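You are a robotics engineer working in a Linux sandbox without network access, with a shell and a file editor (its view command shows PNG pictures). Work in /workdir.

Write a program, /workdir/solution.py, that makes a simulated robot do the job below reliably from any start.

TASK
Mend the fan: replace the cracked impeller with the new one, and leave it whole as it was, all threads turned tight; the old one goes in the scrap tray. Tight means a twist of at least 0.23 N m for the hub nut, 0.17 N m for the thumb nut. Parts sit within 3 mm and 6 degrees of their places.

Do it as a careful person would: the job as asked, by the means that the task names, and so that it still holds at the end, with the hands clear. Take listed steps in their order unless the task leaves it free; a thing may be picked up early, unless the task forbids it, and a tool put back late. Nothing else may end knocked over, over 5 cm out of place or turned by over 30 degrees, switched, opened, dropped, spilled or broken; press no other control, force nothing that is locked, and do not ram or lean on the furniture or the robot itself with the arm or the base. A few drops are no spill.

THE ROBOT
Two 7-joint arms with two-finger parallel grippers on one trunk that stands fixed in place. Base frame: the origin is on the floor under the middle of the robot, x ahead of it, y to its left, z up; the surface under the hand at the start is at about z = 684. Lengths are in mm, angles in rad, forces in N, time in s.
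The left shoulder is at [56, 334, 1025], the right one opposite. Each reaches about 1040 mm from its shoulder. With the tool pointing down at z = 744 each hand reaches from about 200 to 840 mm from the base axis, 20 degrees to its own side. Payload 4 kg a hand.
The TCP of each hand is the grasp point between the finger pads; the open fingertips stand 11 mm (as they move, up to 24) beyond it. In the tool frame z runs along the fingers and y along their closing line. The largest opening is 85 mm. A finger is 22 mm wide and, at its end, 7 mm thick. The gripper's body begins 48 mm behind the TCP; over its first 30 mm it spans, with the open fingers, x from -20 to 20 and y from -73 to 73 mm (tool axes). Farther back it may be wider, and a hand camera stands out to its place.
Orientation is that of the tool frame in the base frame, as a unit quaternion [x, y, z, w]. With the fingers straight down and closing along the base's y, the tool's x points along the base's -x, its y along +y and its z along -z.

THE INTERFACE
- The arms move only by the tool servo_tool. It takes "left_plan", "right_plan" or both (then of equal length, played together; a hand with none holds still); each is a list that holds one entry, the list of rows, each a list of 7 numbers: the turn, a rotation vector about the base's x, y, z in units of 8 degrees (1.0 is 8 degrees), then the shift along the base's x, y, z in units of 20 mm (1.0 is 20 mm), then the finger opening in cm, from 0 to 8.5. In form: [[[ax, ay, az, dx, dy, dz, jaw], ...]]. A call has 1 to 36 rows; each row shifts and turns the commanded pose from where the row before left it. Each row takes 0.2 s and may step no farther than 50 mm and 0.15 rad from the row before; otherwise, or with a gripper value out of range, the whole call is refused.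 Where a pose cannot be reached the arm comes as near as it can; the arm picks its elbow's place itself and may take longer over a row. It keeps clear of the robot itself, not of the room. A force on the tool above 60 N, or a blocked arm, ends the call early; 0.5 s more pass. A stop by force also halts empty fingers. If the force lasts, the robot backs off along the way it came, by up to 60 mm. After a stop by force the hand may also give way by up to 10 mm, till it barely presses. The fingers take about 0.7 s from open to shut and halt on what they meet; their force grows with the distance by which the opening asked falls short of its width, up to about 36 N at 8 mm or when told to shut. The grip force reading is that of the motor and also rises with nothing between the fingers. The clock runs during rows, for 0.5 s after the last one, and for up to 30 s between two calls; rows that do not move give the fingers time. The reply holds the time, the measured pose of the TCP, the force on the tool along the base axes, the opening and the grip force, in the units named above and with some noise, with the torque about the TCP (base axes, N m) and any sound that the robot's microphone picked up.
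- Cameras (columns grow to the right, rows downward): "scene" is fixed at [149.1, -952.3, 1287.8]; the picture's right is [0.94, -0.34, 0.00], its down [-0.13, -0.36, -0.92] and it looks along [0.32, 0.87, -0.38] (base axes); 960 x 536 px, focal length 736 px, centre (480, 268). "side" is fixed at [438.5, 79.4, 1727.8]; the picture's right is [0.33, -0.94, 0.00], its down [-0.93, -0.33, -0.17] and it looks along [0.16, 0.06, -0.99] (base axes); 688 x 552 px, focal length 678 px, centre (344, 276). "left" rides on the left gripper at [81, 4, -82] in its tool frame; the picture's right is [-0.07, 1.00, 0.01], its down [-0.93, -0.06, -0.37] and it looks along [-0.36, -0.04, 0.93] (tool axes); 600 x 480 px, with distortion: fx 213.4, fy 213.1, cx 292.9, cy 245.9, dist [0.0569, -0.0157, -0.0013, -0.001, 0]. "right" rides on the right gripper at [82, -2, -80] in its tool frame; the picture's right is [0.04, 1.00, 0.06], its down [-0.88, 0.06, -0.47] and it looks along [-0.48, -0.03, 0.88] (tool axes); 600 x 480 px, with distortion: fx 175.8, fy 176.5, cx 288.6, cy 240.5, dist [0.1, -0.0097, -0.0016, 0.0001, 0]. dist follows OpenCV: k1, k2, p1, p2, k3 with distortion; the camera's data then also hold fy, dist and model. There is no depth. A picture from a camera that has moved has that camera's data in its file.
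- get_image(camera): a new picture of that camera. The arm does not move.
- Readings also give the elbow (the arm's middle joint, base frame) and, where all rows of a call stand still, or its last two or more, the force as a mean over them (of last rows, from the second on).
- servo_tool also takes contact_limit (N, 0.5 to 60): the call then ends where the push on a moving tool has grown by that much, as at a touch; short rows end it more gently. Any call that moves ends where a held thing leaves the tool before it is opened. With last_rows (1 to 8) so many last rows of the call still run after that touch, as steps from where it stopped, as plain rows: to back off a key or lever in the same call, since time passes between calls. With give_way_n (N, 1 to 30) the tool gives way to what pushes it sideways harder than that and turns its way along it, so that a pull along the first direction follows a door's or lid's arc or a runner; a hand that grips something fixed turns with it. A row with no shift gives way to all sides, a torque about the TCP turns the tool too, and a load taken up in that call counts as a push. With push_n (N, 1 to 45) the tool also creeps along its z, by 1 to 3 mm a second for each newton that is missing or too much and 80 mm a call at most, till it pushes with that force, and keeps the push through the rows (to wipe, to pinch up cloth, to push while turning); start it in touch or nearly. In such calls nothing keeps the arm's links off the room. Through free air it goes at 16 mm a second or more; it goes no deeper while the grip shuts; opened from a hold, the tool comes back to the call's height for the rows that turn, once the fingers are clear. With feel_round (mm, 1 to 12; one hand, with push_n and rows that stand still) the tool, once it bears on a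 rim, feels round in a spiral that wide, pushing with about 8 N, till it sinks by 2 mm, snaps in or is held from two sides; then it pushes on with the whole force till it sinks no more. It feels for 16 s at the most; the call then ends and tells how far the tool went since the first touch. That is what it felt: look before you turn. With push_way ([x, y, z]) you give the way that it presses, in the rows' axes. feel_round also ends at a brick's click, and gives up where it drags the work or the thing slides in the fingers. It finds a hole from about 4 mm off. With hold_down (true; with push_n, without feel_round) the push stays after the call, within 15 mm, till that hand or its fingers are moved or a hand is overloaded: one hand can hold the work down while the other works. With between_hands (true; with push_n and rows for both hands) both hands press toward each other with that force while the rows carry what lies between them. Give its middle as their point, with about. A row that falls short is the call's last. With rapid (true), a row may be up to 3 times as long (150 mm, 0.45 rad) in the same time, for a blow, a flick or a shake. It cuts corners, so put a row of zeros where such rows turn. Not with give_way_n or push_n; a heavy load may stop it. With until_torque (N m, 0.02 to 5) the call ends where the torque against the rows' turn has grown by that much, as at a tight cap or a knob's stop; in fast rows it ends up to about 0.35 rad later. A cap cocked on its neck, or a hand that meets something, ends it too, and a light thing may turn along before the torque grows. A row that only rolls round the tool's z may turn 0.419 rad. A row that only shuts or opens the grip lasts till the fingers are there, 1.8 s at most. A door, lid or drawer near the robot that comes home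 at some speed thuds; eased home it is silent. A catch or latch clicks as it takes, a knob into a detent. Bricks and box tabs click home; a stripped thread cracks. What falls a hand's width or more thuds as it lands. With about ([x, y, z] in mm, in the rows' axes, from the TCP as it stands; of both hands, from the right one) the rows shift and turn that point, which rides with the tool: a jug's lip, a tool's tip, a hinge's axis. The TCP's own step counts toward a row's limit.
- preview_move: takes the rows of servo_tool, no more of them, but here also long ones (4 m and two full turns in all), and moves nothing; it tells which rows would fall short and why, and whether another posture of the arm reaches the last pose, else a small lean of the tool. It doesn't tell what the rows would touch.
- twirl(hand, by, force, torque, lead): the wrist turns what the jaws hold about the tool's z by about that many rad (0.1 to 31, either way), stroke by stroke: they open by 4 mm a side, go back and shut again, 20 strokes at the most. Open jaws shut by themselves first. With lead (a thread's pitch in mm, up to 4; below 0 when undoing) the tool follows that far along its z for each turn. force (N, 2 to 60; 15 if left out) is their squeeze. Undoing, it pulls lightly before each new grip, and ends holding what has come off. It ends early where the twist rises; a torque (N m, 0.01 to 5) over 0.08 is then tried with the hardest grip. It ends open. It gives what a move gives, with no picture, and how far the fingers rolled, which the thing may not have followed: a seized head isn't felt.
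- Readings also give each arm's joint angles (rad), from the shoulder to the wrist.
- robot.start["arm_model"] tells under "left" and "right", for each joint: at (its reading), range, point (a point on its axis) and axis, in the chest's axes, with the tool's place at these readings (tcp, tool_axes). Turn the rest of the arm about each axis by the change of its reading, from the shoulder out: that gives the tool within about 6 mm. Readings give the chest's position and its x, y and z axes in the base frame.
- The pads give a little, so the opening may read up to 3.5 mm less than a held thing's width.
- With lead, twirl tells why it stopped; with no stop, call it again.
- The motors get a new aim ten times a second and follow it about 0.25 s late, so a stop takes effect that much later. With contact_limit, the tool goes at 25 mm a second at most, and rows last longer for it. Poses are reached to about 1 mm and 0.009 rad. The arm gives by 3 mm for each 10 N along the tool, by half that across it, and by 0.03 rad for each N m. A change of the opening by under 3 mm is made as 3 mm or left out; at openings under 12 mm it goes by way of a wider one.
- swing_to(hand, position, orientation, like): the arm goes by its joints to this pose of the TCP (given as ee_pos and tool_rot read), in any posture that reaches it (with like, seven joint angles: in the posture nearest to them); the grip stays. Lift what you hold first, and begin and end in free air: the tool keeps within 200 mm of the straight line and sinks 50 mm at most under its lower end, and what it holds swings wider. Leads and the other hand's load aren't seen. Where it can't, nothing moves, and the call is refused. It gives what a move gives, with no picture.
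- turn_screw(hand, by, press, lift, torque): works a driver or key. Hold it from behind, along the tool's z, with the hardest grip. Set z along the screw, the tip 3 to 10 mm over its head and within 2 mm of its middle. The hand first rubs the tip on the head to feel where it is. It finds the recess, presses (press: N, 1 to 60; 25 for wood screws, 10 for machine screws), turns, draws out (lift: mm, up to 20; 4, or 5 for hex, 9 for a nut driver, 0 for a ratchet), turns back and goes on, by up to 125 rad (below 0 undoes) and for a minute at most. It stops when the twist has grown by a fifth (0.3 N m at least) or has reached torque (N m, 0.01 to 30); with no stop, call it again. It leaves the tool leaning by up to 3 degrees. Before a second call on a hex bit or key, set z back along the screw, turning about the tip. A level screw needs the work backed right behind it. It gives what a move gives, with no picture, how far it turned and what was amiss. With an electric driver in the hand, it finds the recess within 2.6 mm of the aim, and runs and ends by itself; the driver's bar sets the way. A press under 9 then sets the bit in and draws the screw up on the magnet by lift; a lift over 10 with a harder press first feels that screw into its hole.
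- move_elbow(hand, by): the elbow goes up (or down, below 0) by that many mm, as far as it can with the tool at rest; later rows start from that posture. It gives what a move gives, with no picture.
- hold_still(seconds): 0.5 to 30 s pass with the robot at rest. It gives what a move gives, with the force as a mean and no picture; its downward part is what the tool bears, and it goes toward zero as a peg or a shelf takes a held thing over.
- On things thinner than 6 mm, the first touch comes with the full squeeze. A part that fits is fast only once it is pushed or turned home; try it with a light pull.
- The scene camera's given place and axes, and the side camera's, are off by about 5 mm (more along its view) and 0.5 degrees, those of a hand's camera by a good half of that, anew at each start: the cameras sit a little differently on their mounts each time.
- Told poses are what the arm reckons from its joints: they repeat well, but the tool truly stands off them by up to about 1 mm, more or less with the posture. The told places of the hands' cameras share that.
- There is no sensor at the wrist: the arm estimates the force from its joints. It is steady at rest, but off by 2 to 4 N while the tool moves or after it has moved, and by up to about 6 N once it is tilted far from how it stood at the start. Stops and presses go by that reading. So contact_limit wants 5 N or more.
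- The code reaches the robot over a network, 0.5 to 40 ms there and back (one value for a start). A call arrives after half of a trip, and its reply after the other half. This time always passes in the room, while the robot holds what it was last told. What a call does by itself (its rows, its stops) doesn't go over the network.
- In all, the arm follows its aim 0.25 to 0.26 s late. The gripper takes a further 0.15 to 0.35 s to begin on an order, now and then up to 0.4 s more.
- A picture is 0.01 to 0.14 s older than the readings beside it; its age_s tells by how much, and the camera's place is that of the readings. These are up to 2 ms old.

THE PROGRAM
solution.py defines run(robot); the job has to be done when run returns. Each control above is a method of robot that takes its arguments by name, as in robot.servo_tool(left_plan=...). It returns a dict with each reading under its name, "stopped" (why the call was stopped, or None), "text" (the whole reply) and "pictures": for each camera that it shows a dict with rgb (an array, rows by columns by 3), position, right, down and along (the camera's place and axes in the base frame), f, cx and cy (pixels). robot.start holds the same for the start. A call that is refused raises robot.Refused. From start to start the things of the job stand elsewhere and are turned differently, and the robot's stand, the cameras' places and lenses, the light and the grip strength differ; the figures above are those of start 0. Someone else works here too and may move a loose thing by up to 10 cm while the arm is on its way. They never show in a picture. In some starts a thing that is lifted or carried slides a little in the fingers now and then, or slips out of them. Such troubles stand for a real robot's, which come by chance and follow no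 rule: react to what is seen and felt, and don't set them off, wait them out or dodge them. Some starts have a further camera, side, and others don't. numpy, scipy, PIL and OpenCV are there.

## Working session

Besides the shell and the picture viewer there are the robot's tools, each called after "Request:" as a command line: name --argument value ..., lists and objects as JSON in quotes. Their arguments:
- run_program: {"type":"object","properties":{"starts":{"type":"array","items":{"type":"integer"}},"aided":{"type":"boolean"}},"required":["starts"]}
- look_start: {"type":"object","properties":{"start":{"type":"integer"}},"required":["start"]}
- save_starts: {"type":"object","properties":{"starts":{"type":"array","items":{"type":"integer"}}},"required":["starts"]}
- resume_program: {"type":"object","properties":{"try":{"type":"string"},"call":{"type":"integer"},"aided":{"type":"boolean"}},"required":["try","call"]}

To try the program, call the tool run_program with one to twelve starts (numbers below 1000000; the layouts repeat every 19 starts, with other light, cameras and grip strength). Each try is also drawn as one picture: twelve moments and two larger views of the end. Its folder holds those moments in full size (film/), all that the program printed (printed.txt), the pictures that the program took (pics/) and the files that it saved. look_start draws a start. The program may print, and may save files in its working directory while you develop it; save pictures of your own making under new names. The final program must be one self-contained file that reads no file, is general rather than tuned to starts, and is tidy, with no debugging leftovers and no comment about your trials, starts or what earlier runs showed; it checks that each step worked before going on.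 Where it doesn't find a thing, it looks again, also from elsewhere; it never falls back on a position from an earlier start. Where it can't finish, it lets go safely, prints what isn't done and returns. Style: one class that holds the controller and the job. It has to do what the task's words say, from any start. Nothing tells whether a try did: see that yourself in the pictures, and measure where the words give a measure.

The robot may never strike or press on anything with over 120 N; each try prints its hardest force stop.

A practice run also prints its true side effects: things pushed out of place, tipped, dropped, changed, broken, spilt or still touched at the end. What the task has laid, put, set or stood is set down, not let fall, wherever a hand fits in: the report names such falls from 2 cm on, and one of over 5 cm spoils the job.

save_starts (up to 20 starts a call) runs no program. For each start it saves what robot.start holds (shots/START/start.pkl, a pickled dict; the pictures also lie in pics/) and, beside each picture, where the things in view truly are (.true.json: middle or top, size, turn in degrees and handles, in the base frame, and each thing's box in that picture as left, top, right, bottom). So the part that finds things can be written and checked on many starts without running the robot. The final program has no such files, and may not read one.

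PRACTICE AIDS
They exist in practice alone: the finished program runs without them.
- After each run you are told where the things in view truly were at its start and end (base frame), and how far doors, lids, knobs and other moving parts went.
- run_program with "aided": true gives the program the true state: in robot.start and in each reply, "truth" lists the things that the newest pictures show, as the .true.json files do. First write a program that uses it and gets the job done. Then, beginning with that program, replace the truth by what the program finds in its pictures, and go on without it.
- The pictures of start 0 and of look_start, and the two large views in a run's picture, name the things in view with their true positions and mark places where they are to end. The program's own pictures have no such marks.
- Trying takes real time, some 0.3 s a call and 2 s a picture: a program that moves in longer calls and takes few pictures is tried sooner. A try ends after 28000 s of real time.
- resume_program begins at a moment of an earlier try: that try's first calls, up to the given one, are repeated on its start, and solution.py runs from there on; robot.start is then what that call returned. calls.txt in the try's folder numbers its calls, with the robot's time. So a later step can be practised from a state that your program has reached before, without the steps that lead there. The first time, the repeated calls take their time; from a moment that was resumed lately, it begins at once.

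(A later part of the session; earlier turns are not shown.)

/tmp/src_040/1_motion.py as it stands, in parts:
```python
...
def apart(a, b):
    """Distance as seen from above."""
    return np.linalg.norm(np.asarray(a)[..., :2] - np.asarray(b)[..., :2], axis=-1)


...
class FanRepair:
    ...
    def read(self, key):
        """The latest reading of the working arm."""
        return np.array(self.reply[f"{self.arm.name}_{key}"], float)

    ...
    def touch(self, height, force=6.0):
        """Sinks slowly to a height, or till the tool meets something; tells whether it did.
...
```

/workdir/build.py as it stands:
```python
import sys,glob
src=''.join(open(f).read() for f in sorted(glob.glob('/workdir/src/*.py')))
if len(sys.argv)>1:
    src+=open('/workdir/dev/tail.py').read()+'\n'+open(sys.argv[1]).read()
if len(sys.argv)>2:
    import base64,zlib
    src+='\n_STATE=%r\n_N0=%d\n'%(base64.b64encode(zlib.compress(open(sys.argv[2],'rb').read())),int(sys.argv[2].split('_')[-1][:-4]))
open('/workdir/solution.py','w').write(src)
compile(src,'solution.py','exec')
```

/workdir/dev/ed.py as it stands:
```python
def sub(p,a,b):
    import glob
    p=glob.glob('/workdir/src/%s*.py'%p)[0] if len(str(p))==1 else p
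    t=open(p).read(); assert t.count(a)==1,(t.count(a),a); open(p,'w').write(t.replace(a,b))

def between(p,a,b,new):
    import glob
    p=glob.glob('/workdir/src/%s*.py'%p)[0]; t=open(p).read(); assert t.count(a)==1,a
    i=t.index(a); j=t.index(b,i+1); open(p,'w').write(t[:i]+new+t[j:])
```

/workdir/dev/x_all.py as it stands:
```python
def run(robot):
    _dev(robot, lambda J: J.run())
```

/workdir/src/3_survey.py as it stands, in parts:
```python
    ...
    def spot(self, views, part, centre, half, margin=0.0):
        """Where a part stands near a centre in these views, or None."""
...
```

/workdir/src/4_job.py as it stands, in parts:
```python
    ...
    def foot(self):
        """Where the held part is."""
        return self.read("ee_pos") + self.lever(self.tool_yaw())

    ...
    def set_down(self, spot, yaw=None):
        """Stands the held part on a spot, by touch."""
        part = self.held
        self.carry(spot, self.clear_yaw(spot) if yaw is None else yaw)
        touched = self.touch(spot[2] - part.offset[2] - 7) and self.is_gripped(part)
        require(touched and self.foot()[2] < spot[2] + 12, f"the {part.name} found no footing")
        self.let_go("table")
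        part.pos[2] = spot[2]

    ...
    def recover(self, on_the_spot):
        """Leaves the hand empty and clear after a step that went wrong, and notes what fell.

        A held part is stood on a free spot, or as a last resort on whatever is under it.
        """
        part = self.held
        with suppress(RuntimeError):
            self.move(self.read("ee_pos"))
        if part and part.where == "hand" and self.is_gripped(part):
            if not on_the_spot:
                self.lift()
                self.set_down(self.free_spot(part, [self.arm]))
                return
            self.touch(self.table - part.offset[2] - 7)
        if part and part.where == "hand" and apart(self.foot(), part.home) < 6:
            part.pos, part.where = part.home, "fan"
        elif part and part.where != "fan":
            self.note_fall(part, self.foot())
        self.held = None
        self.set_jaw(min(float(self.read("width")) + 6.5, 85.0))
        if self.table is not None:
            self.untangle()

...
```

```bash
cd /workdir && python3 - <<'E'
import glob,re,numpy as np
n=0
for r in sorted(glob.glob('runs/0*')):
    try: L=open(r+'/log.txt').read().split('\n')
    except Exception: continue
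    m=re.search(r'END table (\S+).* fan \[\s*(\S+)\s+(\S+)','\n'.join(L))
    if not m or not any('> take_stock' in l for l in L[:3]): continue
    n+=1; table,fx,fy=map(float,m.groups()); t0=None
    for i,l in enumerate(L):
        q=re.match(r'\s+#\d+ (\d+)s \w servo \[\s*(\S+)\s+(\S+)\s+(\S+?)\s*\].* w (\S+) (\S+)',l)
        if not q: continue
        if 'held thing left' in l:
            p=np.array(q.groups()[1:4],float)
            print(r[5:],L[i+1].strip()[5:70],'| from fan %.0f z %.0f; since grip %ds, %.0f mm aside, %.0f up'%(np.hypot(p[0]-fx,p[1]-fy),p[2]-table,int(q[1])-t0,np.hypot(*(p-p0)[:2]),p[2]-p0[2]))
        if float(q[6])<5: t0=int(q[1]); p0=np.array(q.groups()[1:4],float)
print(n)
E
```

```text
016_start38 hub nut [-32.5  50.8 -92.8] tilt 115 | from fan 110 z 115; since grip 6s, 106 mm aside, 88 up
016_start49  {'stopped': 'stopped in row 15 (left hand): the held thing left  | from fan 152 z 154; since grip 12s, 88 mm aside, 46 up
022_start61 thumb nut [ -0.1  -0.4 -24.9] tilt 0 | from fan 71 z 140; since grip 1s, 0 mm aside, 11 up
031_start49 p_over RuntimeError('the left arm was stopped: stopped in row 24  | from fan 377 z 53; since grip 10s, 26 mm aside, 26 up
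031_start49 _upright RuntimeError('the left arm was stopped: stopped in row 1 | from fan 361 z 40; since grip 2s, 0 mm aside, 2 up
031_start54 _upright RuntimeError('the left arm was stopped: stopped in row 1 | from fan 315 z 37; since grip 2s, 1 mm aside, 3 up
031_start54 p_over RuntimeError('the left arm was stopped: stopped in row 14  | from fan 336 z 48; since grip 7s, 35 mm aside, 20 up
032_start38 p_over RuntimeError('the left arm was stopped: stopped in row 1 ( | from fan 219 z 52; since grip 0s, 0 mm aside, -0 up
032_start49 thumb nut [ -6.2  -0.3 -27.5] tilt 90 | from fan 300 z 53; since grip 0s, 0 mm aside, 0 up
032_start49 _upright RuntimeError('the right arm was stopped: stopped in row  | from fan 213 z 37; since grip 1s, 0 mm aside, -0 up
032_start54 front disc [ 13.3  15.5 -78.7] tilt 0 | from fan 177 z 165; since grip 0s, 0 mm aside, -0 up
038_start136 hub nut [  0.2   5.5 -21.1] tilt 180 yaw -171.0 | from fan 191 z 49; since grip 10s, 192 mm aside, -59 up
040_start139 cracked impeller [ -1.2   2.9 -24.3] tilt 11 yaw -93.0 | from fan 4 z 108; since grip 11s, 4 mm aside, 32 up
040_start139 new impeller [  0.   -0.2 -11.5] tilt 0 yaw -99.0 | from fan 308 z 51; since grip 4s, 0 mm aside, 12 up
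040_start139 new impeller [  0.   -0.2 -11.6] tilt 0 yaw -99.0 | from fan 308 z 51; since grip 5s, 0 mm aside, 12 up
040_start147 new impeller [  0.4   0.9 -75.3] tilt 0 yaw -129.0 | from fan 159 z 117; since grip 0s, 2 mm aside, 3 up
111
```

```bash
cd /workdir && python3 - <<'E'
exec(open('dev/ed.py').read())
sub(4,'self.touch(spot[2] - part.offset[2] - 7) and','self.touch(spot[2] - part.offset[2] - 12) and')
sub(4,'self.touch(self.table - part.offset[2] - 7)','self.touch(self.table - part.offset[2] - 12)')
sub(4,'apart(self.foot(), part.home) < 6','apart(self.foot(), part.home) < 8')
E
python3 build.py dev/x_all.py; rm -rf /tmp/src_041; cp -r src /tmp/src_041; awk 'length>100{print FILENAME":"FNR": "length}' src/*.py
```

```text
(no output)
```

Request:
run_program --starts '[145,148,150,151,152,153,154,155,156,157,158,159]' --aided true

```text
start 145: the program ran to its end; ended at 1232 s after 673 calls; force stops 0; side effects: none; picture: runs/041_start145/film.png
truly, at the start (base frame, mm): new impeller middle [426.0, -5.0, 757.0], turned -105.0 degrees; finger guard middle [563.0, -96.0, 827.0], turned -91.0 degrees; thumb nut middle [564.0, -34.0, 819.0], turned -91.0 degrees; thumb nut middle [562.0, -158.0, 819.0], turned -91.0 degrees; front disc middle [563.0, -96.0, 833.0], turned -91.0 degrees; cracked impeller middle [564.0, -96.0, 799.0], turned -91.0 degrees; scrap tray top [588.0, -281.0, 748.0], turned -126.0 degrees; scrap tray middle [588.0, -281.0, 759.0], turned -126.0 degrees; leaflet middle [880.0, 10.0, 869.0], turned -91.0 degrees
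truly, at the end (base frame, mm): new impeller middle [564.0, -96.0, 799.0], turned -144.0 degrees; finger guard middle [563.0, -95.0, 827.0], turned -91.0 degrees; thumb nut middle [564.0, -34.0, 819.0], turned 63.0 degrees; thumb nut middle [562.0, -158.0, 819.0], turned 16.0 degrees; front disc middle [563.0, -96.0, 833.0], turned -91.0 degrees; cracked impeller middle [589.0, -279.0, 761.0], turned -111.0 degrees; scrap tray top [588.0, -281.0, 748.0], turned -126.0 degrees; scrap tray middle [588.0, -281.0, 759.0], turned -126.0 degrees
Trouble when trying to fit the guard: the fingers missed the guard
The fan is mended.

start 148: the program ran to its end; ended at 1191 s after 668 calls; force stops 0; side effects: none; picture: runs/041_start148/film.png
truly, at the start (base frame, mm): new impeller middle [627.0, -148.0, 666.0], turned 52.0 degrees; finger guard middle [589.0, 109.0, 733.0], turned -86.0 degrees; hub nut middle [589.0, 109.0, 725.0], turned -86.0 degrees; thumb nut middle [585.0, 175.0, 725.0], turned -86.0 degrees; thumb nut middle [594.0, 43.0, 725.0], turned -86.0 degrees; front disc middle [589.0, 109.0, 739.0], turned -86.0 degrees; cracked impeller middle [590.0, 109.0, 706.0], turned -86.0 degrees; scrap tray top [603.0, 328.0, 658.0], turned -114.0 degrees; scrap tray middle [603.0, 328.0, 667.0], turned -114.0 degrees
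truly, at the end (base frame, mm): new impeller middle [589.0, 110.0, 706.0], turned 17.0 degrees; finger guard middle [589.0, 110.0, 733.0], turned -85.0 degrees; thumb nut middle [594.0, 43.0, 725.0], turned 154.0 degrees; front disc middle [589.0, 109.0, 739.0], turned -86.0 degrees; cracked impeller middle [607.0, 329.0, 669.0], turned -63.0 degrees; scrap tray top [604.0, 328.0, 658.0], turned -114.0 degrees; scrap tray middle [604.0, 328.0, 667.0], turned -114.0 degrees
The fan is mended.

start 150: the program ran to its end; ended at 1311 s after 695 calls; force stops 0; side effects: none; picture: runs/041_start150/film.png
truly, at the start (base frame, mm): new impeller middle [526.0, 390.0, 752.0], turned -120.0 degrees; finger guard middle [570.0, 93.0, 820.0], turned -84.0 degrees; thumb nut middle [563.0, 160.0, 812.0], turned -84.0 degrees; thumb nut middle [577.0, 26.0, 812.0], turned -84.0 degrees; front disc middle [570.0, 93.0, 826.0], turned -84.0 degrees; cracked impeller middle [571.0, 93.0, 793.0], turned -84.0 degrees; scrap tray top [600.0, -147.0, 744.0], turned -127.0 degrees; scrap tray middle [600.0, -147.0, 754.0], turned -127.0 degrees
truly, at the end (base frame, mm): new impeller middle [571.0, 92.0, 793.0], turned -134.0 degrees; finger guard middle [570.0, 94.0, 820.0], turned -83.0 degrees; thumb nut middle [577.0, 26.0, 812.0], turned 178.0 degrees; front disc middle [570.0, 93.0, 826.0], turned -84.0 degrees; cracked impeller middle [597.0, -148.0, 755.0], turned 109.0 degrees; scrap tray top [600.0, -147.0, 744.0], turned -127.0 degrees
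The fan is mended.

start 151: the program ran to its end; ended at 1116 s after 635 calls; force stops 0; side effects: none; picture: runs/041_start151/film.png
truly, at the start (base frame, mm): new impeller middle [505.0, 27.0, 668.0], turned -177.0 degrees; finger guard middle [459.0, -130.0, 733.0], turned -97.0 degrees; hub nut middle [459.0, -130.0, 725.0], turned -97.0 degrees; thumb nut middle [467.0, -64.0, 726.0], turned -97.0 degrees; thumb nut middle [451.0, -197.0, 726.0], turned -97.0 degrees; front disc middle [459.0, -130.0, 739.0], turned -97.0 degrees; cracked impeller middle [460.0, -130.0, 707.0], turned -97.0 degrees; scrap tray top [345.0, -426.0, 661.0], turned -40.0 degrees; scrap tray middle [345.0, -426.0, 670.0], turned -40.0 degrees
truly, at the end (base frame, mm): new impeller middle [459.0, -131.0, 707.0], turned 160.0 degrees; finger guard middle [460.0, -130.0, 733.0], turned -97.0 degrees; hub nut middle [459.0, -130.0, 725.0], turned 144.0 degrees; thumb nut middle [467.0, -64.0, 726.0], turned 142.0 degrees; thumb nut middle [451.0, -197.0, 726.0], turned 136.0 degrees; front disc middle [459.0, -130.0, 739.0], turned -97.0 degrees; cracked impeller middle [344.0, -427.0, 672.0], turned -141.0 degrees; scrap tray top [345.0, -426.0, 661.0], turned -40.0 degrees; scrap tray middle [345.0, -426.0, 670.0], turned -40.0 degrees
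The fan is mended.

start 152: the program ran to its end; ended at 1358 s after 703 calls; force stops 0; side effects: none; picture: runs/041_start152/film.png
truly, at the start (base frame, mm): new impeller middle [509.0, 305.0, 695.0], turned 135.0 degrees; finger guard middle [647.0, 120.0, 760.0], turned -87.0 degrees; hub nut middle [647.0, 120.0, 752.0], turned -87.0 degrees; thumb nut middle [643.0, 183.0, 753.0], turned -87.0 degrees; thumb nut middle [650.0, 56.0, 753.0], turned -87.0 degrees; front disc middle [647.0, 120.0, 766.0], turned -87.0 degrees; cracked impeller middle [648.0, 120.0, 734.0], turned -87.0 degrees; scrap tray top [656.0, -84.0, 687.0], turned -53.0 degrees; scrap tray middle [656.0, -84.0, 697.0], turned -53.0 degrees
truly, at the end (base frame, mm): new impeller middle [646.0, 120.0, 734.0], turned 68.0 degrees; finger guard middle [647.0, 121.0, 760.0], turned -87.0 degrees; thumb nut middle [643.0, 183.0, 753.0], turned -177.0 degrees; thumb nut middle [650.0, 56.0, 753.0], turned -131.0 degrees; front disc middle [647.0, 120.0, 766.0], turned -87.0 degrees; cracked impeller middle [657.0, -82.0, 699.0], turned 164.0 degrees; scrap tray top [656.0, -84.0, 687.0], turned -53.0 degrees
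The fan is mended.

start 153: the program ran to its end; ended at 1388 s after 739 calls; force stops 0; side effects: none; picture: runs/041_start153/film.png
truly, at the start (base frame, mm): new impeller middle [369.0, -304.0, 660.0], turned -65.0 degrees; finger guard middle [518.0, 3.0, 724.0], turned -90.0 degrees; hub nut middle [518.0, 3.0, 717.0], turned -90.0 degrees; thumb nut middle [518.0, 67.0, 717.0], turned -90.0 degrees; thumb nut middle [518.0, -60.0, 717.0], turned -90.0 degrees; front disc middle [518.0, 3.0, 730.0], turned -90.0 degrees; cracked impeller middle [519.0, 3.0, 699.0], turned -90.0 degrees; scrap tray top [510.0, 270.0, 653.0], turned -107.0 degrees; scrap tray middle [510.0, 270.0, 662.0], turned -107.0 degrees; leaflet middle [811.0, 106.0, 763.0], turned -91.0 degrees
truly, at the end (base frame, mm): new impeller middle [517.0, 2.0, 699.0], turned 116.0 degrees; finger guard middle [519.0, 4.0, 724.0], turned -90.0 degrees; hub nut middle [518.0, 3.0, 717.0], turned -11.0 degrees; thumb nut middle [518.0, -60.0, 717.0], turned -53.0 degrees; front disc middle [518.0, 3.0, 730.0], turned -90.0 degrees; cracked impeller middle [510.0, 271.0, 664.0], turned -62.0 degrees; scrap tray top [510.0, 270.0, 653.0], turned -107.0 degrees; scrap tray middle [510.0, 270.0, 662.0], turned -107.0 degrees
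Trouble when trying to fit the thumb nut: the fingers missed the thumb nut
The fan is mended.

start 154: the program ran to its end; ended at 1323 s after 696 calls; force stops 0; side effects: none; picture: runs/041_start154/film.png
truly, at the start (base frame, mm): new impeller middle [421.0, -267.0, 839.0], turned 73.0 degrees; finger guard middle [537.0, 30.0, 914.0], turned -87.0 degrees; hub nut middle [537.0, 30.0, 905.0], turned -87.0 degrees; thumb nut middle [533.0, 103.0, 905.0], turned -87.0 degrees; thumb nut middle [540.0, -44.0, 905.0], turned -87.0 degrees; front disc middle [537.0, 30.0, 920.0], turned -87.0 degrees; cracked impeller middle [538.0, 30.0, 884.0], turned -87.0 degrees; scrap tray top [469.0, 262.0, 830.0], turned 131.0 degrees; scrap tray middle [469.0, 262.0, 841.0], turned 131.0 degrees
truly, at the end (base frame, mm): new impeller middle [536.0, 29.0, 884.0], turned 170.0 degrees; finger guard middle [537.0, 29.0, 914.0], turned -87.0 degrees; hub nut middle [537.0, 30.0, 905.0], turned 102.0 degrees; thumb nut middle [533.0, 103.0, 905.0], turned 145.0 degrees; thumb nut middle [540.0, -44.0, 905.0], turned 126.0 degrees; front disc middle [537.0, 30.0, 920.0], turned -87.0 degrees; cracked impeller middle [469.0, 262.0, 843.0], turned -65.0 degrees; scrap tray top [469.0, 262.0, 830.0], turned 131.0 degrees; scrap tray middle [469.0, 262.0, 841.0], turned 131.0 degrees
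The fan is mended.

start 155: the program ran to its end; ended at 1262 s after 671 calls; force stops 0; side effects: none; picture: runs/041_start155/film.png
truly, at the start (base frame, mm): new impeller middle [478.0, 146.0, 865.0], turned 162.0 degrees; finger guard middle [556.0, -148.0, 944.0], turned -96.0 degrees; thumb nut middle [564.0, -78.0, 935.0], turned -96.0 degrees; thumb nut middle [549.0, -217.0, 935.0], turned -96.0 degrees; front disc middle [556.0, -148.0, 950.0], turned -96.0 degrees; cracked impeller middle [557.0, -148.0, 912.0], turned -96.0 degrees; scrap tray top [506.0, -431.0, 855.0], turned -85.0 degrees
truly, at the end (base frame, mm): new impeller middle [555.0, -148.0, 912.0], turned 110.0 degrees; finger guard middle [556.0, -147.0, 943.0], turned -97.0 degrees; thumb nut middle [564.0, -78.0, 935.0], turned 14.0 degrees; thumb nut middle [549.0, -217.0, 935.0], turned 21.0 degrees; front disc middle [556.0, -148.0, 950.0], turned -96.0 degrees; cracked impeller middle [506.0, -432.0, 869.0], turned -129.0 degrees; scrap tray top [506.0, -431.0, 855.0], turned -85.0 degrees; scrap tray middle [506.0, -431.0, 867.0], turned -85.0 degrees
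The fan is mended.

start 156: the program ran to its end; ended at 1365 s after 709 calls; force stops 0; side effects: none; picture: runs/041_start156/film.png
truly, at the start (base frame, mm): new impeller middle [436.0, 120.0, 818.0], turned -145.0 degrees; finger guard middle [639.0, 3.0, 900.0], turned -84.0 degrees; thumb nut middle [631.0, 74.0, 891.0], turned -84.0 degrees; thumb nut middle [646.0, -68.0, 891.0], turned -84.0 degrees; front disc middle [639.0, 3.0, 908.0], turned -84.0 degrees; cracked impeller middle [640.0, 3.0, 867.0], turned -84.0 degrees; scrap tray top [684.0, -240.0, 808.0], turned -89.0 degrees
truly, at the end (base frame, mm): new impeller middle [639.0, 2.0, 867.0], turned -135.0 degrees; finger guard middle [638.0, 3.0, 900.0], turned -84.0 degrees; hub nut middle [639.0, 3.0, 891.0], turned 151.0 degrees; thumb nut middle [631.0, 74.0, 891.0], turned 136.0 degrees; thumb nut middle [646.0, -68.0, 891.0], turned 146.0 degrees; front disc middle [639.0, 3.0, 908.0], turned -84.0 degrees; cracked impeller middle [687.0, -241.0, 822.0], turned 180.0 degrees; scrap tray top [684.0, -240.0, 808.0], turned -89.0 degrees
The fan is mended.

start 157: the program ran to its end; ended at 1066 s after 591 calls; force stops 0; side effects: none; picture: runs/041_start157/film.png
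truly, at the start (base frame, mm): new impeller middle [456.0, -204.0, 777.0], turned -43.0 degrees; finger guard middle [550.0, 89.0, 846.0], turned -90.0 degrees; hub nut middle [550.0, 89.0, 838.0], turned -90.0 degrees; thumb nut middle [550.0, 160.0, 838.0], turned -90.0 degrees; thumb nut middle [549.0, 17.0, 838.0], turned -90.0 degrees; front disc middle [550.0, 89.0, 852.0], turned -90.0 degrees; cracked impeller middle [551.0, 89.0, 819.0], turned -90.0 degrees; scrap tray top [516.0, 394.0, 769.0], turned 69.0 degrees; scrap tray middle [516.0, 394.0, 779.0], turned 69.0 degrees
truly, at the end (base frame, mm): new impeller middle [551.0, 89.0, 819.0], turned -38.0 degrees; finger guard middle [550.0, 89.0, 846.0], turned -90.0 degrees; hub nut middle [550.0, 89.0, 838.0], turned -163.0 degrees; thumb nut middle [550.0, 160.0, 838.0], turned 158.0 degrees; thumb nut middle [549.0, 17.0, 838.0], turned -177.0 degrees; front disc middle [550.0, 89.0, 852.0], turned -90.0 degrees; cracked impeller middle [515.0, 392.0, 781.0], turned -57.0 degrees; scrap tray top [516.0, 394.0, 769.0], turned 69.0 degrees; scrap tray middle [516.0, 394.0, 779.0], turned 69.0 degrees
The fan is mended.

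start 158: the program ran to its end; ended at 1387 s after 736 calls; force stops 0; side effects: none; picture: runs/041_start158/film.png
truly, at the start (base frame, mm): new impeller middle [628.0, 253.0, 711.0], turned -160.0 degrees; finger guard middle [630.0, -54.0, 774.0], turned -95.0 degrees; hub nut middle [630.0, -54.0, 767.0], turned -95.0 degrees; thumb nut middle [635.0, 10.0, 767.0], turned -95.0 degrees; thumb nut middle [624.0, -117.0, 767.0], turned -95.0 degrees; front disc middle [630.0, -54.0, 780.0], turned -95.0 degrees; cracked impeller middle [631.0, -54.0, 749.0], turned -95.0 degrees; scrap tray top [657.0, -339.0, 703.0], turned -102.0 degrees; scrap tray middle [657.0, -339.0, 712.0], turned -102.0 degrees
truly, at the end (base frame, mm): new impeller middle [631.0, -53.0, 749.0], turned -42.0 degrees; finger guard middle [630.0, -53.0, 774.0], turned -95.0 degrees; hub nut middle [630.0, -54.0, 767.0], turned -143.0 degrees; thumb nut middle [624.0, -117.0, 767.0], turned -166.0 degrees; front disc middle [630.0, -54.0, 780.0], turned -95.0 degrees; cracked impeller middle [660.0, -338.0, 714.0], turned -121.0 degrees; scrap tray top [657.0, -339.0, 703.0], turned -102.0 degrees
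Trouble when trying to fit the new impeller: the left arm was stopped: stopped in row 4 (left hand): the held thing left the tool; the commanded pose is now the measured one
The fan is mended.

start 159: the program ran to its end; ended at 1383 s after 728 calls; force stops 0; side effects: none; picture: runs/041_start159/film.png
truly, at the start (base frame, mm): new impeller middle [708.0, 284.0, 716.0], turned 82.0 degrees; finger guard middle [560.0, -66.0, 790.0], turned -92.0 degrees; thumb nut middle [562.0, -3.0, 782.0], turned -92.0 degrees; thumb nut middle [558.0, -130.0, 782.0], turned -92.0 degrees; front disc middle [560.0, -66.0, 797.0], turned -92.0 degrees; cracked impeller middle [561.0, -66.0, 761.0], turned -92.0 degrees; scrap tray top [586.0, -438.0, 708.0], turned -85.0 degrees
truly, at the end (base frame, mm): new impeller middle [561.0, -66.0, 761.0], turned -40.0 degrees; finger guard middle [561.0, -66.0, 790.0], turned -91.0 degrees; thumb nut middle [558.0, -130.0, 782.0], turned -78.0 degrees; front disc middle [560.0, -66.0, 797.0], turned -92.0 degrees; cracked impeller middle [588.0, -440.0, 720.0], turned -131.0 degrees; scrap tray top [586.0, -438.0, 708.0], turned -85.0 degrees; scrap tray middle [586.0, -438.0, 718.0], turned -85.0 degrees
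The fan is mended.
```

```bash
cd /workdir && python3 build.py && wc -l solution.py && sed -n 1,420p solution.py
```

```text
1382 solution.py
"""Mends an extractor fan: strips it, swaps its impeller and builds it up again.

Lengths are in mm and angles in rad. The fingers point straight down, so a pose of a hand is a
position and a yaw. The position of a part is the middle of its foot.
"""
from contextlib import suppress
from types import SimpleNamespace as Record

import cv2
import numpy as np
from scipy import ndimage
from scipy.optimize import least_squares
from scipy.spatial.transform import Rotation

# The proportions of the parts, for a front disc 150 wide whose knob ends 125 above the table.
# Widths and heights are scaled to the fan that is found.
#   rings: round edges as (radius, height, 1 if the part lies inside the edge else -1)
#   likeness: least share of its outline that has to show for the part to count as found
#   marks, spokes: count, angle, half width and (radius, height) points of what shows its yaw
#   grip: width of the round boss it is held by, and height of the fingertips over its foot
#   seat: height of its foot over the table when fitted; perch: top of the pin it goes onto
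#   thread: height at which a nut's thread takes; torque: twist it is tightened to, in N m
#   fenced: how much higher the fingers have to hold it where the guard stands close beside it
DISC = dict(
    colour="white", radius=75.0, height=77.5, rings=[(75.0, 55.4, 1)], likeness=0.6,
    marks=(4, np.pi / 4, 5.5, [(62.2, 4.0), (62.2, 10.0), (62.2, 16.0)]),
    grip=(27.4, 63.5), seat=47.6, perch=58.6)
GUARD = dict(
    colour="grey", radius=77.0, height=36.5, likeness=0.4,
    rings=[(49.7, 3.5, 1), (44.5, 2.0, -1), (12.0, 36.5, 1)],
    marks=(2, 0.0, 10.1, [(55.0, 3.0), (59.0, 3.0), (72.0, 3.0)]),
    spokes=(8, np.pi / 8, 1.8, [(22.0, 24.0), (30.0, 21.0), (38.0, 16.0)]),
    grip=(24.0, 26.5), seat=62.0, perch=78.0)
THUMB_NUT = dict(
    colour="brass", radius=10.6, height=13.6, rings=[(10.6, 13.0, 1)], likeness=0.7,
    grip=(21.4, 2.0), seat=65.5, perch=78.0, thread=72.0, torque=0.27, fenced=3.5)
HUB_NUT = dict(
    colour="red", radius=11.4, height=15.0, rings=[(11.4, 10.0, 1)], likeness=0.7,
    grip=(22.7, 2.5), seat=64.9, perch=74.0, thread=71.0, torque=0.34)
IMPELLER = dict(
    radius=43.0, height=23.7, rings=[(43.0, 8.0, 1)], likeness=0.45,
    marks=(7, 0.175, 10.0, [(30.0, 8.0), (36.0, 8.0)]), grip=(29.0, 16.5), seat=41.1, perch=74.0)
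TRAY = dict(colour="red", radius=84.0, height=27.4, sides=(114.0, 128.0), floor=3.3, likeness=0.45)
HOUSING = (((98, 72), 15), ((79, 68), 48), ((77, 50), 79))  # tiers as (half sides, height)
STUD_RADIUS = 65.8  # from the fan's axis to each stud
PITCH = 1.1  # of the threads

GREYS = {"white": 1.5, "grey": 0.7}  # contrast, in units of the table's brightness
HUES = {"red": (1, 23), "brass": (43, 19), "brown": (40, 18), "blue": (217, 32)}  # middle, spread
LOOKALIKES = ({"red"}, {"brass", "brown"}, {"white", "grey"})
TRIM_DOUBT = (5.0, 5.0, 5.0, 0.7, 0.7, 0.1)  # of a hand camera's place (mm) and turn (0.01 rad)
CELL = 4.0  # of the maps of the table

SIDES = {"left": 1, "right": -1}
SHOULDER = np.array([60.0, 330.0, 1025.0])
WRIST_HEIGHT = 310.0  # over the TCP
WRIST_REACH = 724.0  # farthest that the wrist gets from the shoulder
WRIST_FOLD = 265.0  # nearest that it gets, as seen from above
TRUNK_CLEARANCE = 220.0  # least x of a hand
TIPPING_SPAN = 538.0  # distance from the shoulder at which a hand can lean both ways
HALF_STROKE = 2.7  # how far the wrist turns to either side of its middle
SPRINGINESS = 0.95  # how much deeper to aim for each N that the arm is to press with

PULLING_POSTURES = ((0.0, 0, 0.0), (0.65, 0, 0.0), (0.8, -150, 0.3))  # lean, elbow's rise, twist
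JIGGLES = ((1.4, 0.02), (0.7, 0.04), (1.8, 0.025), (2.3, 0.03), (1.2, 0.05), (2.8, 0.04))  # mm, rad
TRIES = 5  # for each step of the job


def up(height):
    """A vector along z."""
    return np.array([0.0, 0.0, height])


def heading(angle):
    """The level unit vector at an angle from x."""
    return np.stack([np.cos(angle), np.sin(angle), np.zeros_like(angle)], -1)


def wrap(angle, period=2 * np.pi):
    """An angle brought within half a period of zero."""
    return (angle + period / 2) % period - period / 2


def apart(a, b):
    """Distance as seen from above."""
    return np.linalg.norm(np.asarray(a)[..., :2] - np.asarray(b)[..., :2], axis=-1)


def at_height(point, height):
    """A point moved straight up or down to a height."""
    return np.array([point[0], point[1], height])


def pointing_down(yaw, pitch=0.0):
    """The tool's axes at a yaw, leaning by a pitch."""
    return Rotation.from_euler("ZY", [yaw, pitch]).as_matrix() @ np.diag([-1.0, 1.0, -1.0])


def fingertip(opening):
    """How far the fingertips stand beyond the TCP at this opening."""
    return np.sqrt(57.15 ** 2 - (opening / 2 - 5.2) ** 2) - 32.95


def grid(centre, half, cell):
    """A level square of points; its first index runs along x and its second along y."""
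    steps = np.arange(-int(half / cell), int(half / cell) + 1) * cell
    x, y = np.meshgrid(steps, steps, indexing="ij")
    return np.stack([x, y, np.zeros_like(x)], -1) + centre


def peak(places, score):
    """The place of a grid that has the highest score, and that score."""
    best = np.unravel_index(score.argmax(), score.shape)
    return places[best], score[best]


def require(condition, complaint):
    """Breaks off the present step unless a condition holds."""
    if not condition:
        raise RuntimeError(complaint)


class FanRepair:
    """The controller of both arms, and the job."""

    def __init__(self, robot):
        self.robot = robot
        self.reply = robot.start
        self.arms = [Record(name=name, side=side, shoulder=SHOULDER * [1, side, 1], pitch=0.0,
                            jaw=85.0, trim=np.zeros(6), casts=[]) for name, side in SIDES.items()]
        for self.arm in self.arms:
            self.adopt_pose()
        self.disc = self.new_part("front disc", DISC)
        self.guard = self.new_part("guard", GUARD)
        self.thumb_nuts = [self.new_part("thumb nut", THUMB_NUT) for _ in range(2)]
        self.hub_nut = self.new_part("hub nut", HUB_NUT)
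        self.old = self.new_part("cracked impeller", dict(IMPELLER, colour="brown"))
        self.new = self.new_part("new impeller", dict(IMPELLER, colour="blue"), "table")
        self.tray = self.new_part("scrap tray", TRAY, "table")
        self.parts = [self.disc, self.guard, *self.thumb_nuts, self.hub_nut, self.old, self.new,
                      self.tray]
        self.held = None
        self.last_sound = ""
        self.fan = self.worker = self.relay = None
        self.fan_yaw = -np.pi / 2
        self.table = None
        self.wide = self.tall = 1.0

    @staticmethod
    def new_part(name, shape, where="fan"):
        """A part's shape and what is known of it; it is on the fan, on the table or in a hand."""
        state = dict(pos=None, home=None, arm=None, yaw=0.0, offset=None, turn=0.0, marks=None,
                     thread=None, wound=0.0, fenced=0.0, fallen=False, tilted=False,
                     shows_bore=False)
        return Record(name=name, where=where, **{**state, **shape})

    # ---- readings ----

    def read(self, key):
        """The latest reading of the working arm."""
        return np.array(self.reply[f"{self.arm.name}_{key}"], float)

    def tool_axes(self):
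        """The tool's measured axes, as columns."""
        return Rotation.from_quat(self.read("tool_rot")).as_matrix()

    def tool_yaw(self):
        """The measured yaw, counted on through whole turns as the wrist is wound."""
        axes = self.tool_axes()
        rough = self.easy_yaw(self.read("ee_pos")) - self.arm.side * self.read("joint angles")[6]
        return rough + wrap(np.arctan2(-axes[0, 1], axes[1, 1]) - rough)

    def adopt_pose(self):
        """Takes the measured pose for the commanded one, as the robot does after some stops."""
        arm = self.arm
        arm.aim, arm.yaw = self.read("ee_pos"), self.tool_yaw()
        wanted = pointing_down(arm.yaw, arm.pitch)
        arm.lean = Rotation.from_matrix(wanted @ self.tool_axes().T).as_rotvec()

    # ---- reach ----

    @staticmethod
    def slack(arm, points):
        """How much farther the arm could stretch with its TCP at these points."""
        return WRIST_REACH - np.linalg.norm(points + up(WRIST_HEIGHT) - arm.shoulder, axis=-1)

    def within_reach(self, pos):
        """The nearest point at the same height that the working arm can reach."""
        pos = np.maximum(pos, [TRUNK_CLEARANCE, -np.inf, -np.inf])
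        out = pos + up(WRIST_HEIGHT) - self.arm.shoulder
        span = np.hypot(out[0], out[1])
        allowed = np.clip(span, WRIST_FOLD, np.sqrt(WRIST_REACH ** 2 - out[2] ** 2))
        return pos + at_height(out, 0.0) * (allowed / span - 1)

    def above(self, pos, height):
        """The point over a position at a height, or as high as the working arm gets there."""
        rise = np.sqrt(max(WRIST_REACH ** 2 - apart(pos, self.arm.shoulder) ** 2, 0.0))
        return at_height(pos, max(pos[2], min(height, SHOULDER[2] + rise - WRIST_HEIGHT)))

    def easy_yaw(self, pos):
        """The yaw that leaves the wrist in the middle of its range at this position."""
        out = pos - self.arm.shoulder
        return np.pi + np.arctan2(out[1], out[0])

    # ---- motion ----

    def play(self, rows, **options):
        """Plays rows of (turn, shift) and tells why they were cut short, if they were."""
        arm = self.arm
        plan = [[*map(float, np.degrees(turn) / 8), *map(float, shift / 20), float(arm.jaw / 10)]
                for turn, shift in rows]
        for first in range(0, len(plan), 36):
            self.reply = self.robot.servo_tool(
                **{f"{arm.name}_plan": [plan[first:first + 36]]}, **options)
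            self.last_sound = self.reply.get("heard") or self.last_sound
            if self.reply["stopped"]:
                return self.reply["stopped"]
            if "out of reach" in self.reply["text"]:
                self.adopt_pose()
                raise RuntimeError(f"a pose is out of the {arm.name} arm's reach")
        return None

    def move(self, pos=None, yaw=None, step=40.0, rest=0, **options):
        """Goes straight to a pose. A stop is an error unless the options ask for one."""
        arm = self.arm
        pos = arm.aim if pos is None else pos
        yaw = arm.yaw if yaw is None else yaw
        start, shift, turn = arm.aim, (pos - arm.aim).round(3), yaw - arm.yaw
        turn_step = 0.4 if not shift[:2].any() and abs(shift[2]) < 1.2 * abs(turn) else 0.14
        count = int(np.ceil(max(np.linalg.norm(shift) / step, abs(turn) / turn_step, 1)))
        leans = int(np.ceil(np.linalg.norm(arm.lean) / 0.06))
        rows = [(arm.lean / leans, up(0)) for _ in range(leans)]
        rows += [(up(turn / count), shift / count)] * count + [(up(0), up(0))] * rest
        arm.aim, arm.yaw, arm.lean = pos, yaw, np.zeros(3)
        stop = self.play(rows, **options)
        if stop and "on the row's line" in self.reply["text"] and shift.any() and not turn:
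            arm.aim = start + shift * ((self.read("ee_pos") - start) @ shift) / (shift @ shift)
        elif stop:
            self.adopt_pose()
        require(options or not stop, f"the {arm.name} arm was stopped: {stop}")
        return stop

    def follow(self, points, twists=0.0):
        """Goes through points that lie close together, at the present yaw plus these twists."""
        twists = np.broadcast_to(twists, len(points))
        rows = zip(map(up, np.diff(twists, prepend=0)), np.diff([self.arm.aim, *points], axis=0))
        self.arm.aim, self.arm.yaw = points[-1], self.arm.yaw + twists[-1]
        stop = self.play(list(rows))
        if stop:
            self.adopt_pose()
        require(not stop, f"the {self.arm.name} arm was stopped: {stop}")

    def settle(self, pos, yaw, play=0.35):
        """Goes to a pose and works off what the arm falls short of it."""
        self.move(pos, yaw)
        for gain in (0.9, 0.6, 0.5, 0.5):
            miss, twist = at_height(pos - self.read("ee_pos"), 0.0), yaw - self.tool_yaw()
            tilt = np.linalg.norm(self.tool_axes()[:, 2] - pointing_down(yaw, self.arm.pitch)[:, 2])
            if max(np.linalg.norm(miss), 65 * abs(twist), 35 * tilt) < play:
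                break
            self.adopt_pose()
            self.move(self.arm.aim + gain * miss, self.arm.yaw + gain * twist)
        self.arm.aim, self.arm.yaw = at_height(pos, self.read("ee_pos")[2]), yaw

    def pitch_to(self, pitch):
        """Leans the hand about its TCP, with the wrist toward the robot."""
        self.arm.pitch = pitch
        self.adopt_pose()
        self.move()

    def swing_home(self, height):
        """Swings the arm to a place before its shoulder, with elbow up and wrist in mid range."""
        arm, joints = self.arm, abs(self.read("joint angles"))
        joints[::2] = 0.2 * arm.side, 0.0, 0.0, 0.0
        self.reply = self.robot.swing_to(
            hand=arm.name, position=[430.0, arm.side * 270.0, float(height)], like=joints.tolist(),
            orientation=Rotation.from_matrix(pointing_down(np.pi)).as_quat().tolist())
        arm.pitch = 0.0
        self.adopt_pose()
        require(not self.reply["stopped"], f"the {arm.name} arm was stopped on its way")

    def shift_elbow(self, rise):
        """Raises or lowers the elbow with the tool at rest."""
        if rise:
            self.reply = self.robot.move_elbow(hand=self.arm.name, by=rise)

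    def touch(self, height, force=6.0):
        """Sinks slowly to a height, or till the tool meets something; tells whether it did.

        The force reading drifts, so a touch counts only if it is felt twice at one place.
        """
        felt = np.inf
        while self.move(at_height(self.arm.aim, height), step=2.0, contact_limit=force):
            if self.read("ee_pos")[2] > felt - 1:
                return True
            felt = self.read("ee_pos")[2]
        return False

    def set_jaw(self, opening):
        """Drives the fingers to an opening and gives the one that they reach."""
        self.arm.jaw = opening
        self.move()
        return float(self.read("width"))

    # ---- seeing ----

    def new_view(self, picture):
        """A picture of the working arm's camera, white-balanced on the table that fills it."""
        rgb = picture["rgb"].astype(np.float32)
        upper = rgb[:len(rgb) // 2:3, ::3].reshape(-1, 3)
        self.arm.casts.append(np.median(upper / (upper.mean(1, keepdims=True) + 0.1), 0))
        rgb /= np.median(self.arm.casts, 0)
        return Record(
            arm=self.arm, rgb=rgb, lens=picture, dark=np.percentile(upper, 35), maps={},
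            eye=np.array(picture["position"], float), jaw=float(self.read("width")),
            axes=np.array([picture[key] for key in ("right", "down", "along")], float).T,
            tcp=self.read("ee_pos"), tool=self.tool_axes(),
            load=self.held.radius * self.wide + 4 if self.held else 0.0)

    def look(self):
        """Lets the arm come to rest and takes a picture."""
        self.move(rest=1)
        return self.new_view(self.robot.get_image(camera=self.arm.name)["pictures"][self.arm.name])

    @staticmethod
    def pixels(view, points):
        """Where points appear in a picture, with the camera's mounting error trimmed out."""
        trim, lens = view.arm.trim, view.lens
        axes = Rotation.from_rotvec(view.tool @ trim[3:] / 100).as_matrix() @ view.axes
        rays = (points - view.eye - view.tool @ trim[:3]) @ axes
        depth = np.maximum(rays[..., 2], 1.0)
        x, y = rays[..., 0] / depth, rays[..., 1] / depth
        k1, k2, p1, p2, k3 = lens.get("dist", np.zeros(5))
        r2 = np.minimum(x * x + y * y, 3.0)
        gain = 1 + r2 * (k1 + r2 * (k2 + r2 * k3))
        column = lens["f"] * (x * gain + 2 * p1 * x * y + p2 * (r2 + 2 * x * x))
        row = lens.get("fy", lens["f"]) * (y * gain + 2 * p2 * x * y + p1 * (r2 + 2 * y * y))
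        return np.stack([column + lens["cx"], row + lens["cy"]], -1)

    def sample(self, view, image, points):
        """An image's values at points, and which of the points the hand and its load let show."""
        pixels = self.pixels(view, points)
        seen = np.all((pixels > 3) & (pixels < np.array(image.shape[::-1]) - 4), -1)
        eye, local = (view.eye - view.tcp) @ view.tool, (points - view.tcp) @ view.tool
        for across in (17.0, 0.0, -15.0):
            share = (eye[0] - across) / np.maximum(eye[0] - local[..., 0], 1e-3)
            cut = eye + share[..., None] * (local - eye)
            back, aside = fingertip(view.jaw) + 4 - cut[..., 2], abs(cut[..., 1]) - view.jaw / 2
            seen &= ~((share < 1) & (back > 0) & (aside < 14 + 0.6 * back)
                      & ((aside > -3) | (back > 55)))
        share = (25 - eye[2]) / np.maximum(local[..., 2] - eye[2], 1e-3)
        seen &= apart(eye + share[..., None] * (local - eye), [0, 0]) >= view.load
        return ndimage.map_coordinates(image, [pixels[..., 1], pixels[..., 0]], order=1), seen

    @staticmethod
    def colour_map(view, colour):
        """How strongly each pixel shows a colour; a thing of that colour stands out by about 1."""
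        if colour not in view.maps:
            low, high = view.rgb.min(2), view.rgb.max(2)
            if colour in GREYS:
                strength = low / (view.dark * GREYS[colour])
            else:
                middle, spread = HUES[colour]
                hue = cv2.cvtColor(view.rgb / 255, cv2.COLOR_RGB2HSV)[..., 0]
                match = np.clip((spread - abs(wrap(hue - middle, 360))) / 8 + 0.5, 0, 1)
                strength = match * (high - low) / view.dark
            view.maps[colour] = strength.astype(np.float32)
        return view.maps[colour]

    def vote(self, views, colour, rings, centre, half, cell):
        """Places round a centre, and for each the share of these round edges that shows there."""
        places = grid(centre, half + rings[0][0], cell)
        total = weight = 0.0
        for radius, height, sign in rings:
            offsets = grid(np.zeros(3), radius + 3 * cell, cell)
            distance = np.linalg.norm(offsets, axis=-1) + 1e-6
            ring = np.exp(-0.5 * ((distance - radius) / (0.7 * cell)) ** 2)
            ring /= ring.sum()
            for view in views:
                image, seen = self.sample(view, self.colour_map(view, colour), places + up(height))
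                slopes = np.gradient(ndimage.gaussian_filter(image.astype(float), 0.8))
                for axis, slope in enumerate(slopes):
                    total -= cv2.filter2D(seen * slope / np.hypot(np.hypot(*slopes), 0.06), -1,
                                          sign * ring * offsets[..., axis] / distance,
                                          borderType=cv2.BORDER_CONSTANT)
                weight += cv2.filter2D(seen.astype(float), -1, ring)
        score = total / np.maximum(weight, 0.5 * len(rings) * len(views))
        return places, score * (apart(places, centre) <= half)

    @staticmethod
    def outline(rings, centre, scale):
        """Points on round edges, and the way from each toward the background."""
        outward = heading(np.arange(60) * np.pi / 30)
        points = [centre + up(height) + outward * radius * scale for radius, height, _ in rings]
        return np.vstack(points), np.vstack([outward * sign for _, _, sign in rings])

    def find_edges(self, view, colour, points, outward, span):
        """The sharpest fall of a colour within a span of each point, and which ones are clear."""
        steps = np.linspace(-span - 3, span + 3, 81)
        lines = points[:, None] + steps[:, None] * outward[:, None]
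        values, seen = self.sample(view, self.colour_map(view, colour), lines)
        step = steps[1] - steps[0]
        fall = -ndimage.gaussian_filter1d(values, 0.8 / step, axis=1, order=1) / step
        best = np.where(abs(steps) <= span, fall, -np.inf).argmax(1)
        each = np.arange(len(best))
        before, crest, after = (fall[each, best + k] for k in (-1, 0, 1))
        clear = seen.all(1) & (crest > 0.04) & (crest >= before) & (crest >= after)
        return lines[each, best], clear

    def fit(self, views, colour, rings, centre, free_height=False, trim=False):
        """Fits round edges closely; gives their centre and scale. It can trim the camera too."""
        arm = views[0].arm
        guess = np.r_[centre, 1.0, arm.trim]
        free = np.r_[True, True, free_height, True, [trim] * 6]

        def misses(values, edges, stray):
            """How far the edges are missed, with strays played down, and how odd the fit is."""
            guess[free] = values
            arm.trim = guess[4:].copy()
            points = self.outline(rings, guess[:3], guess[3])[0]
```

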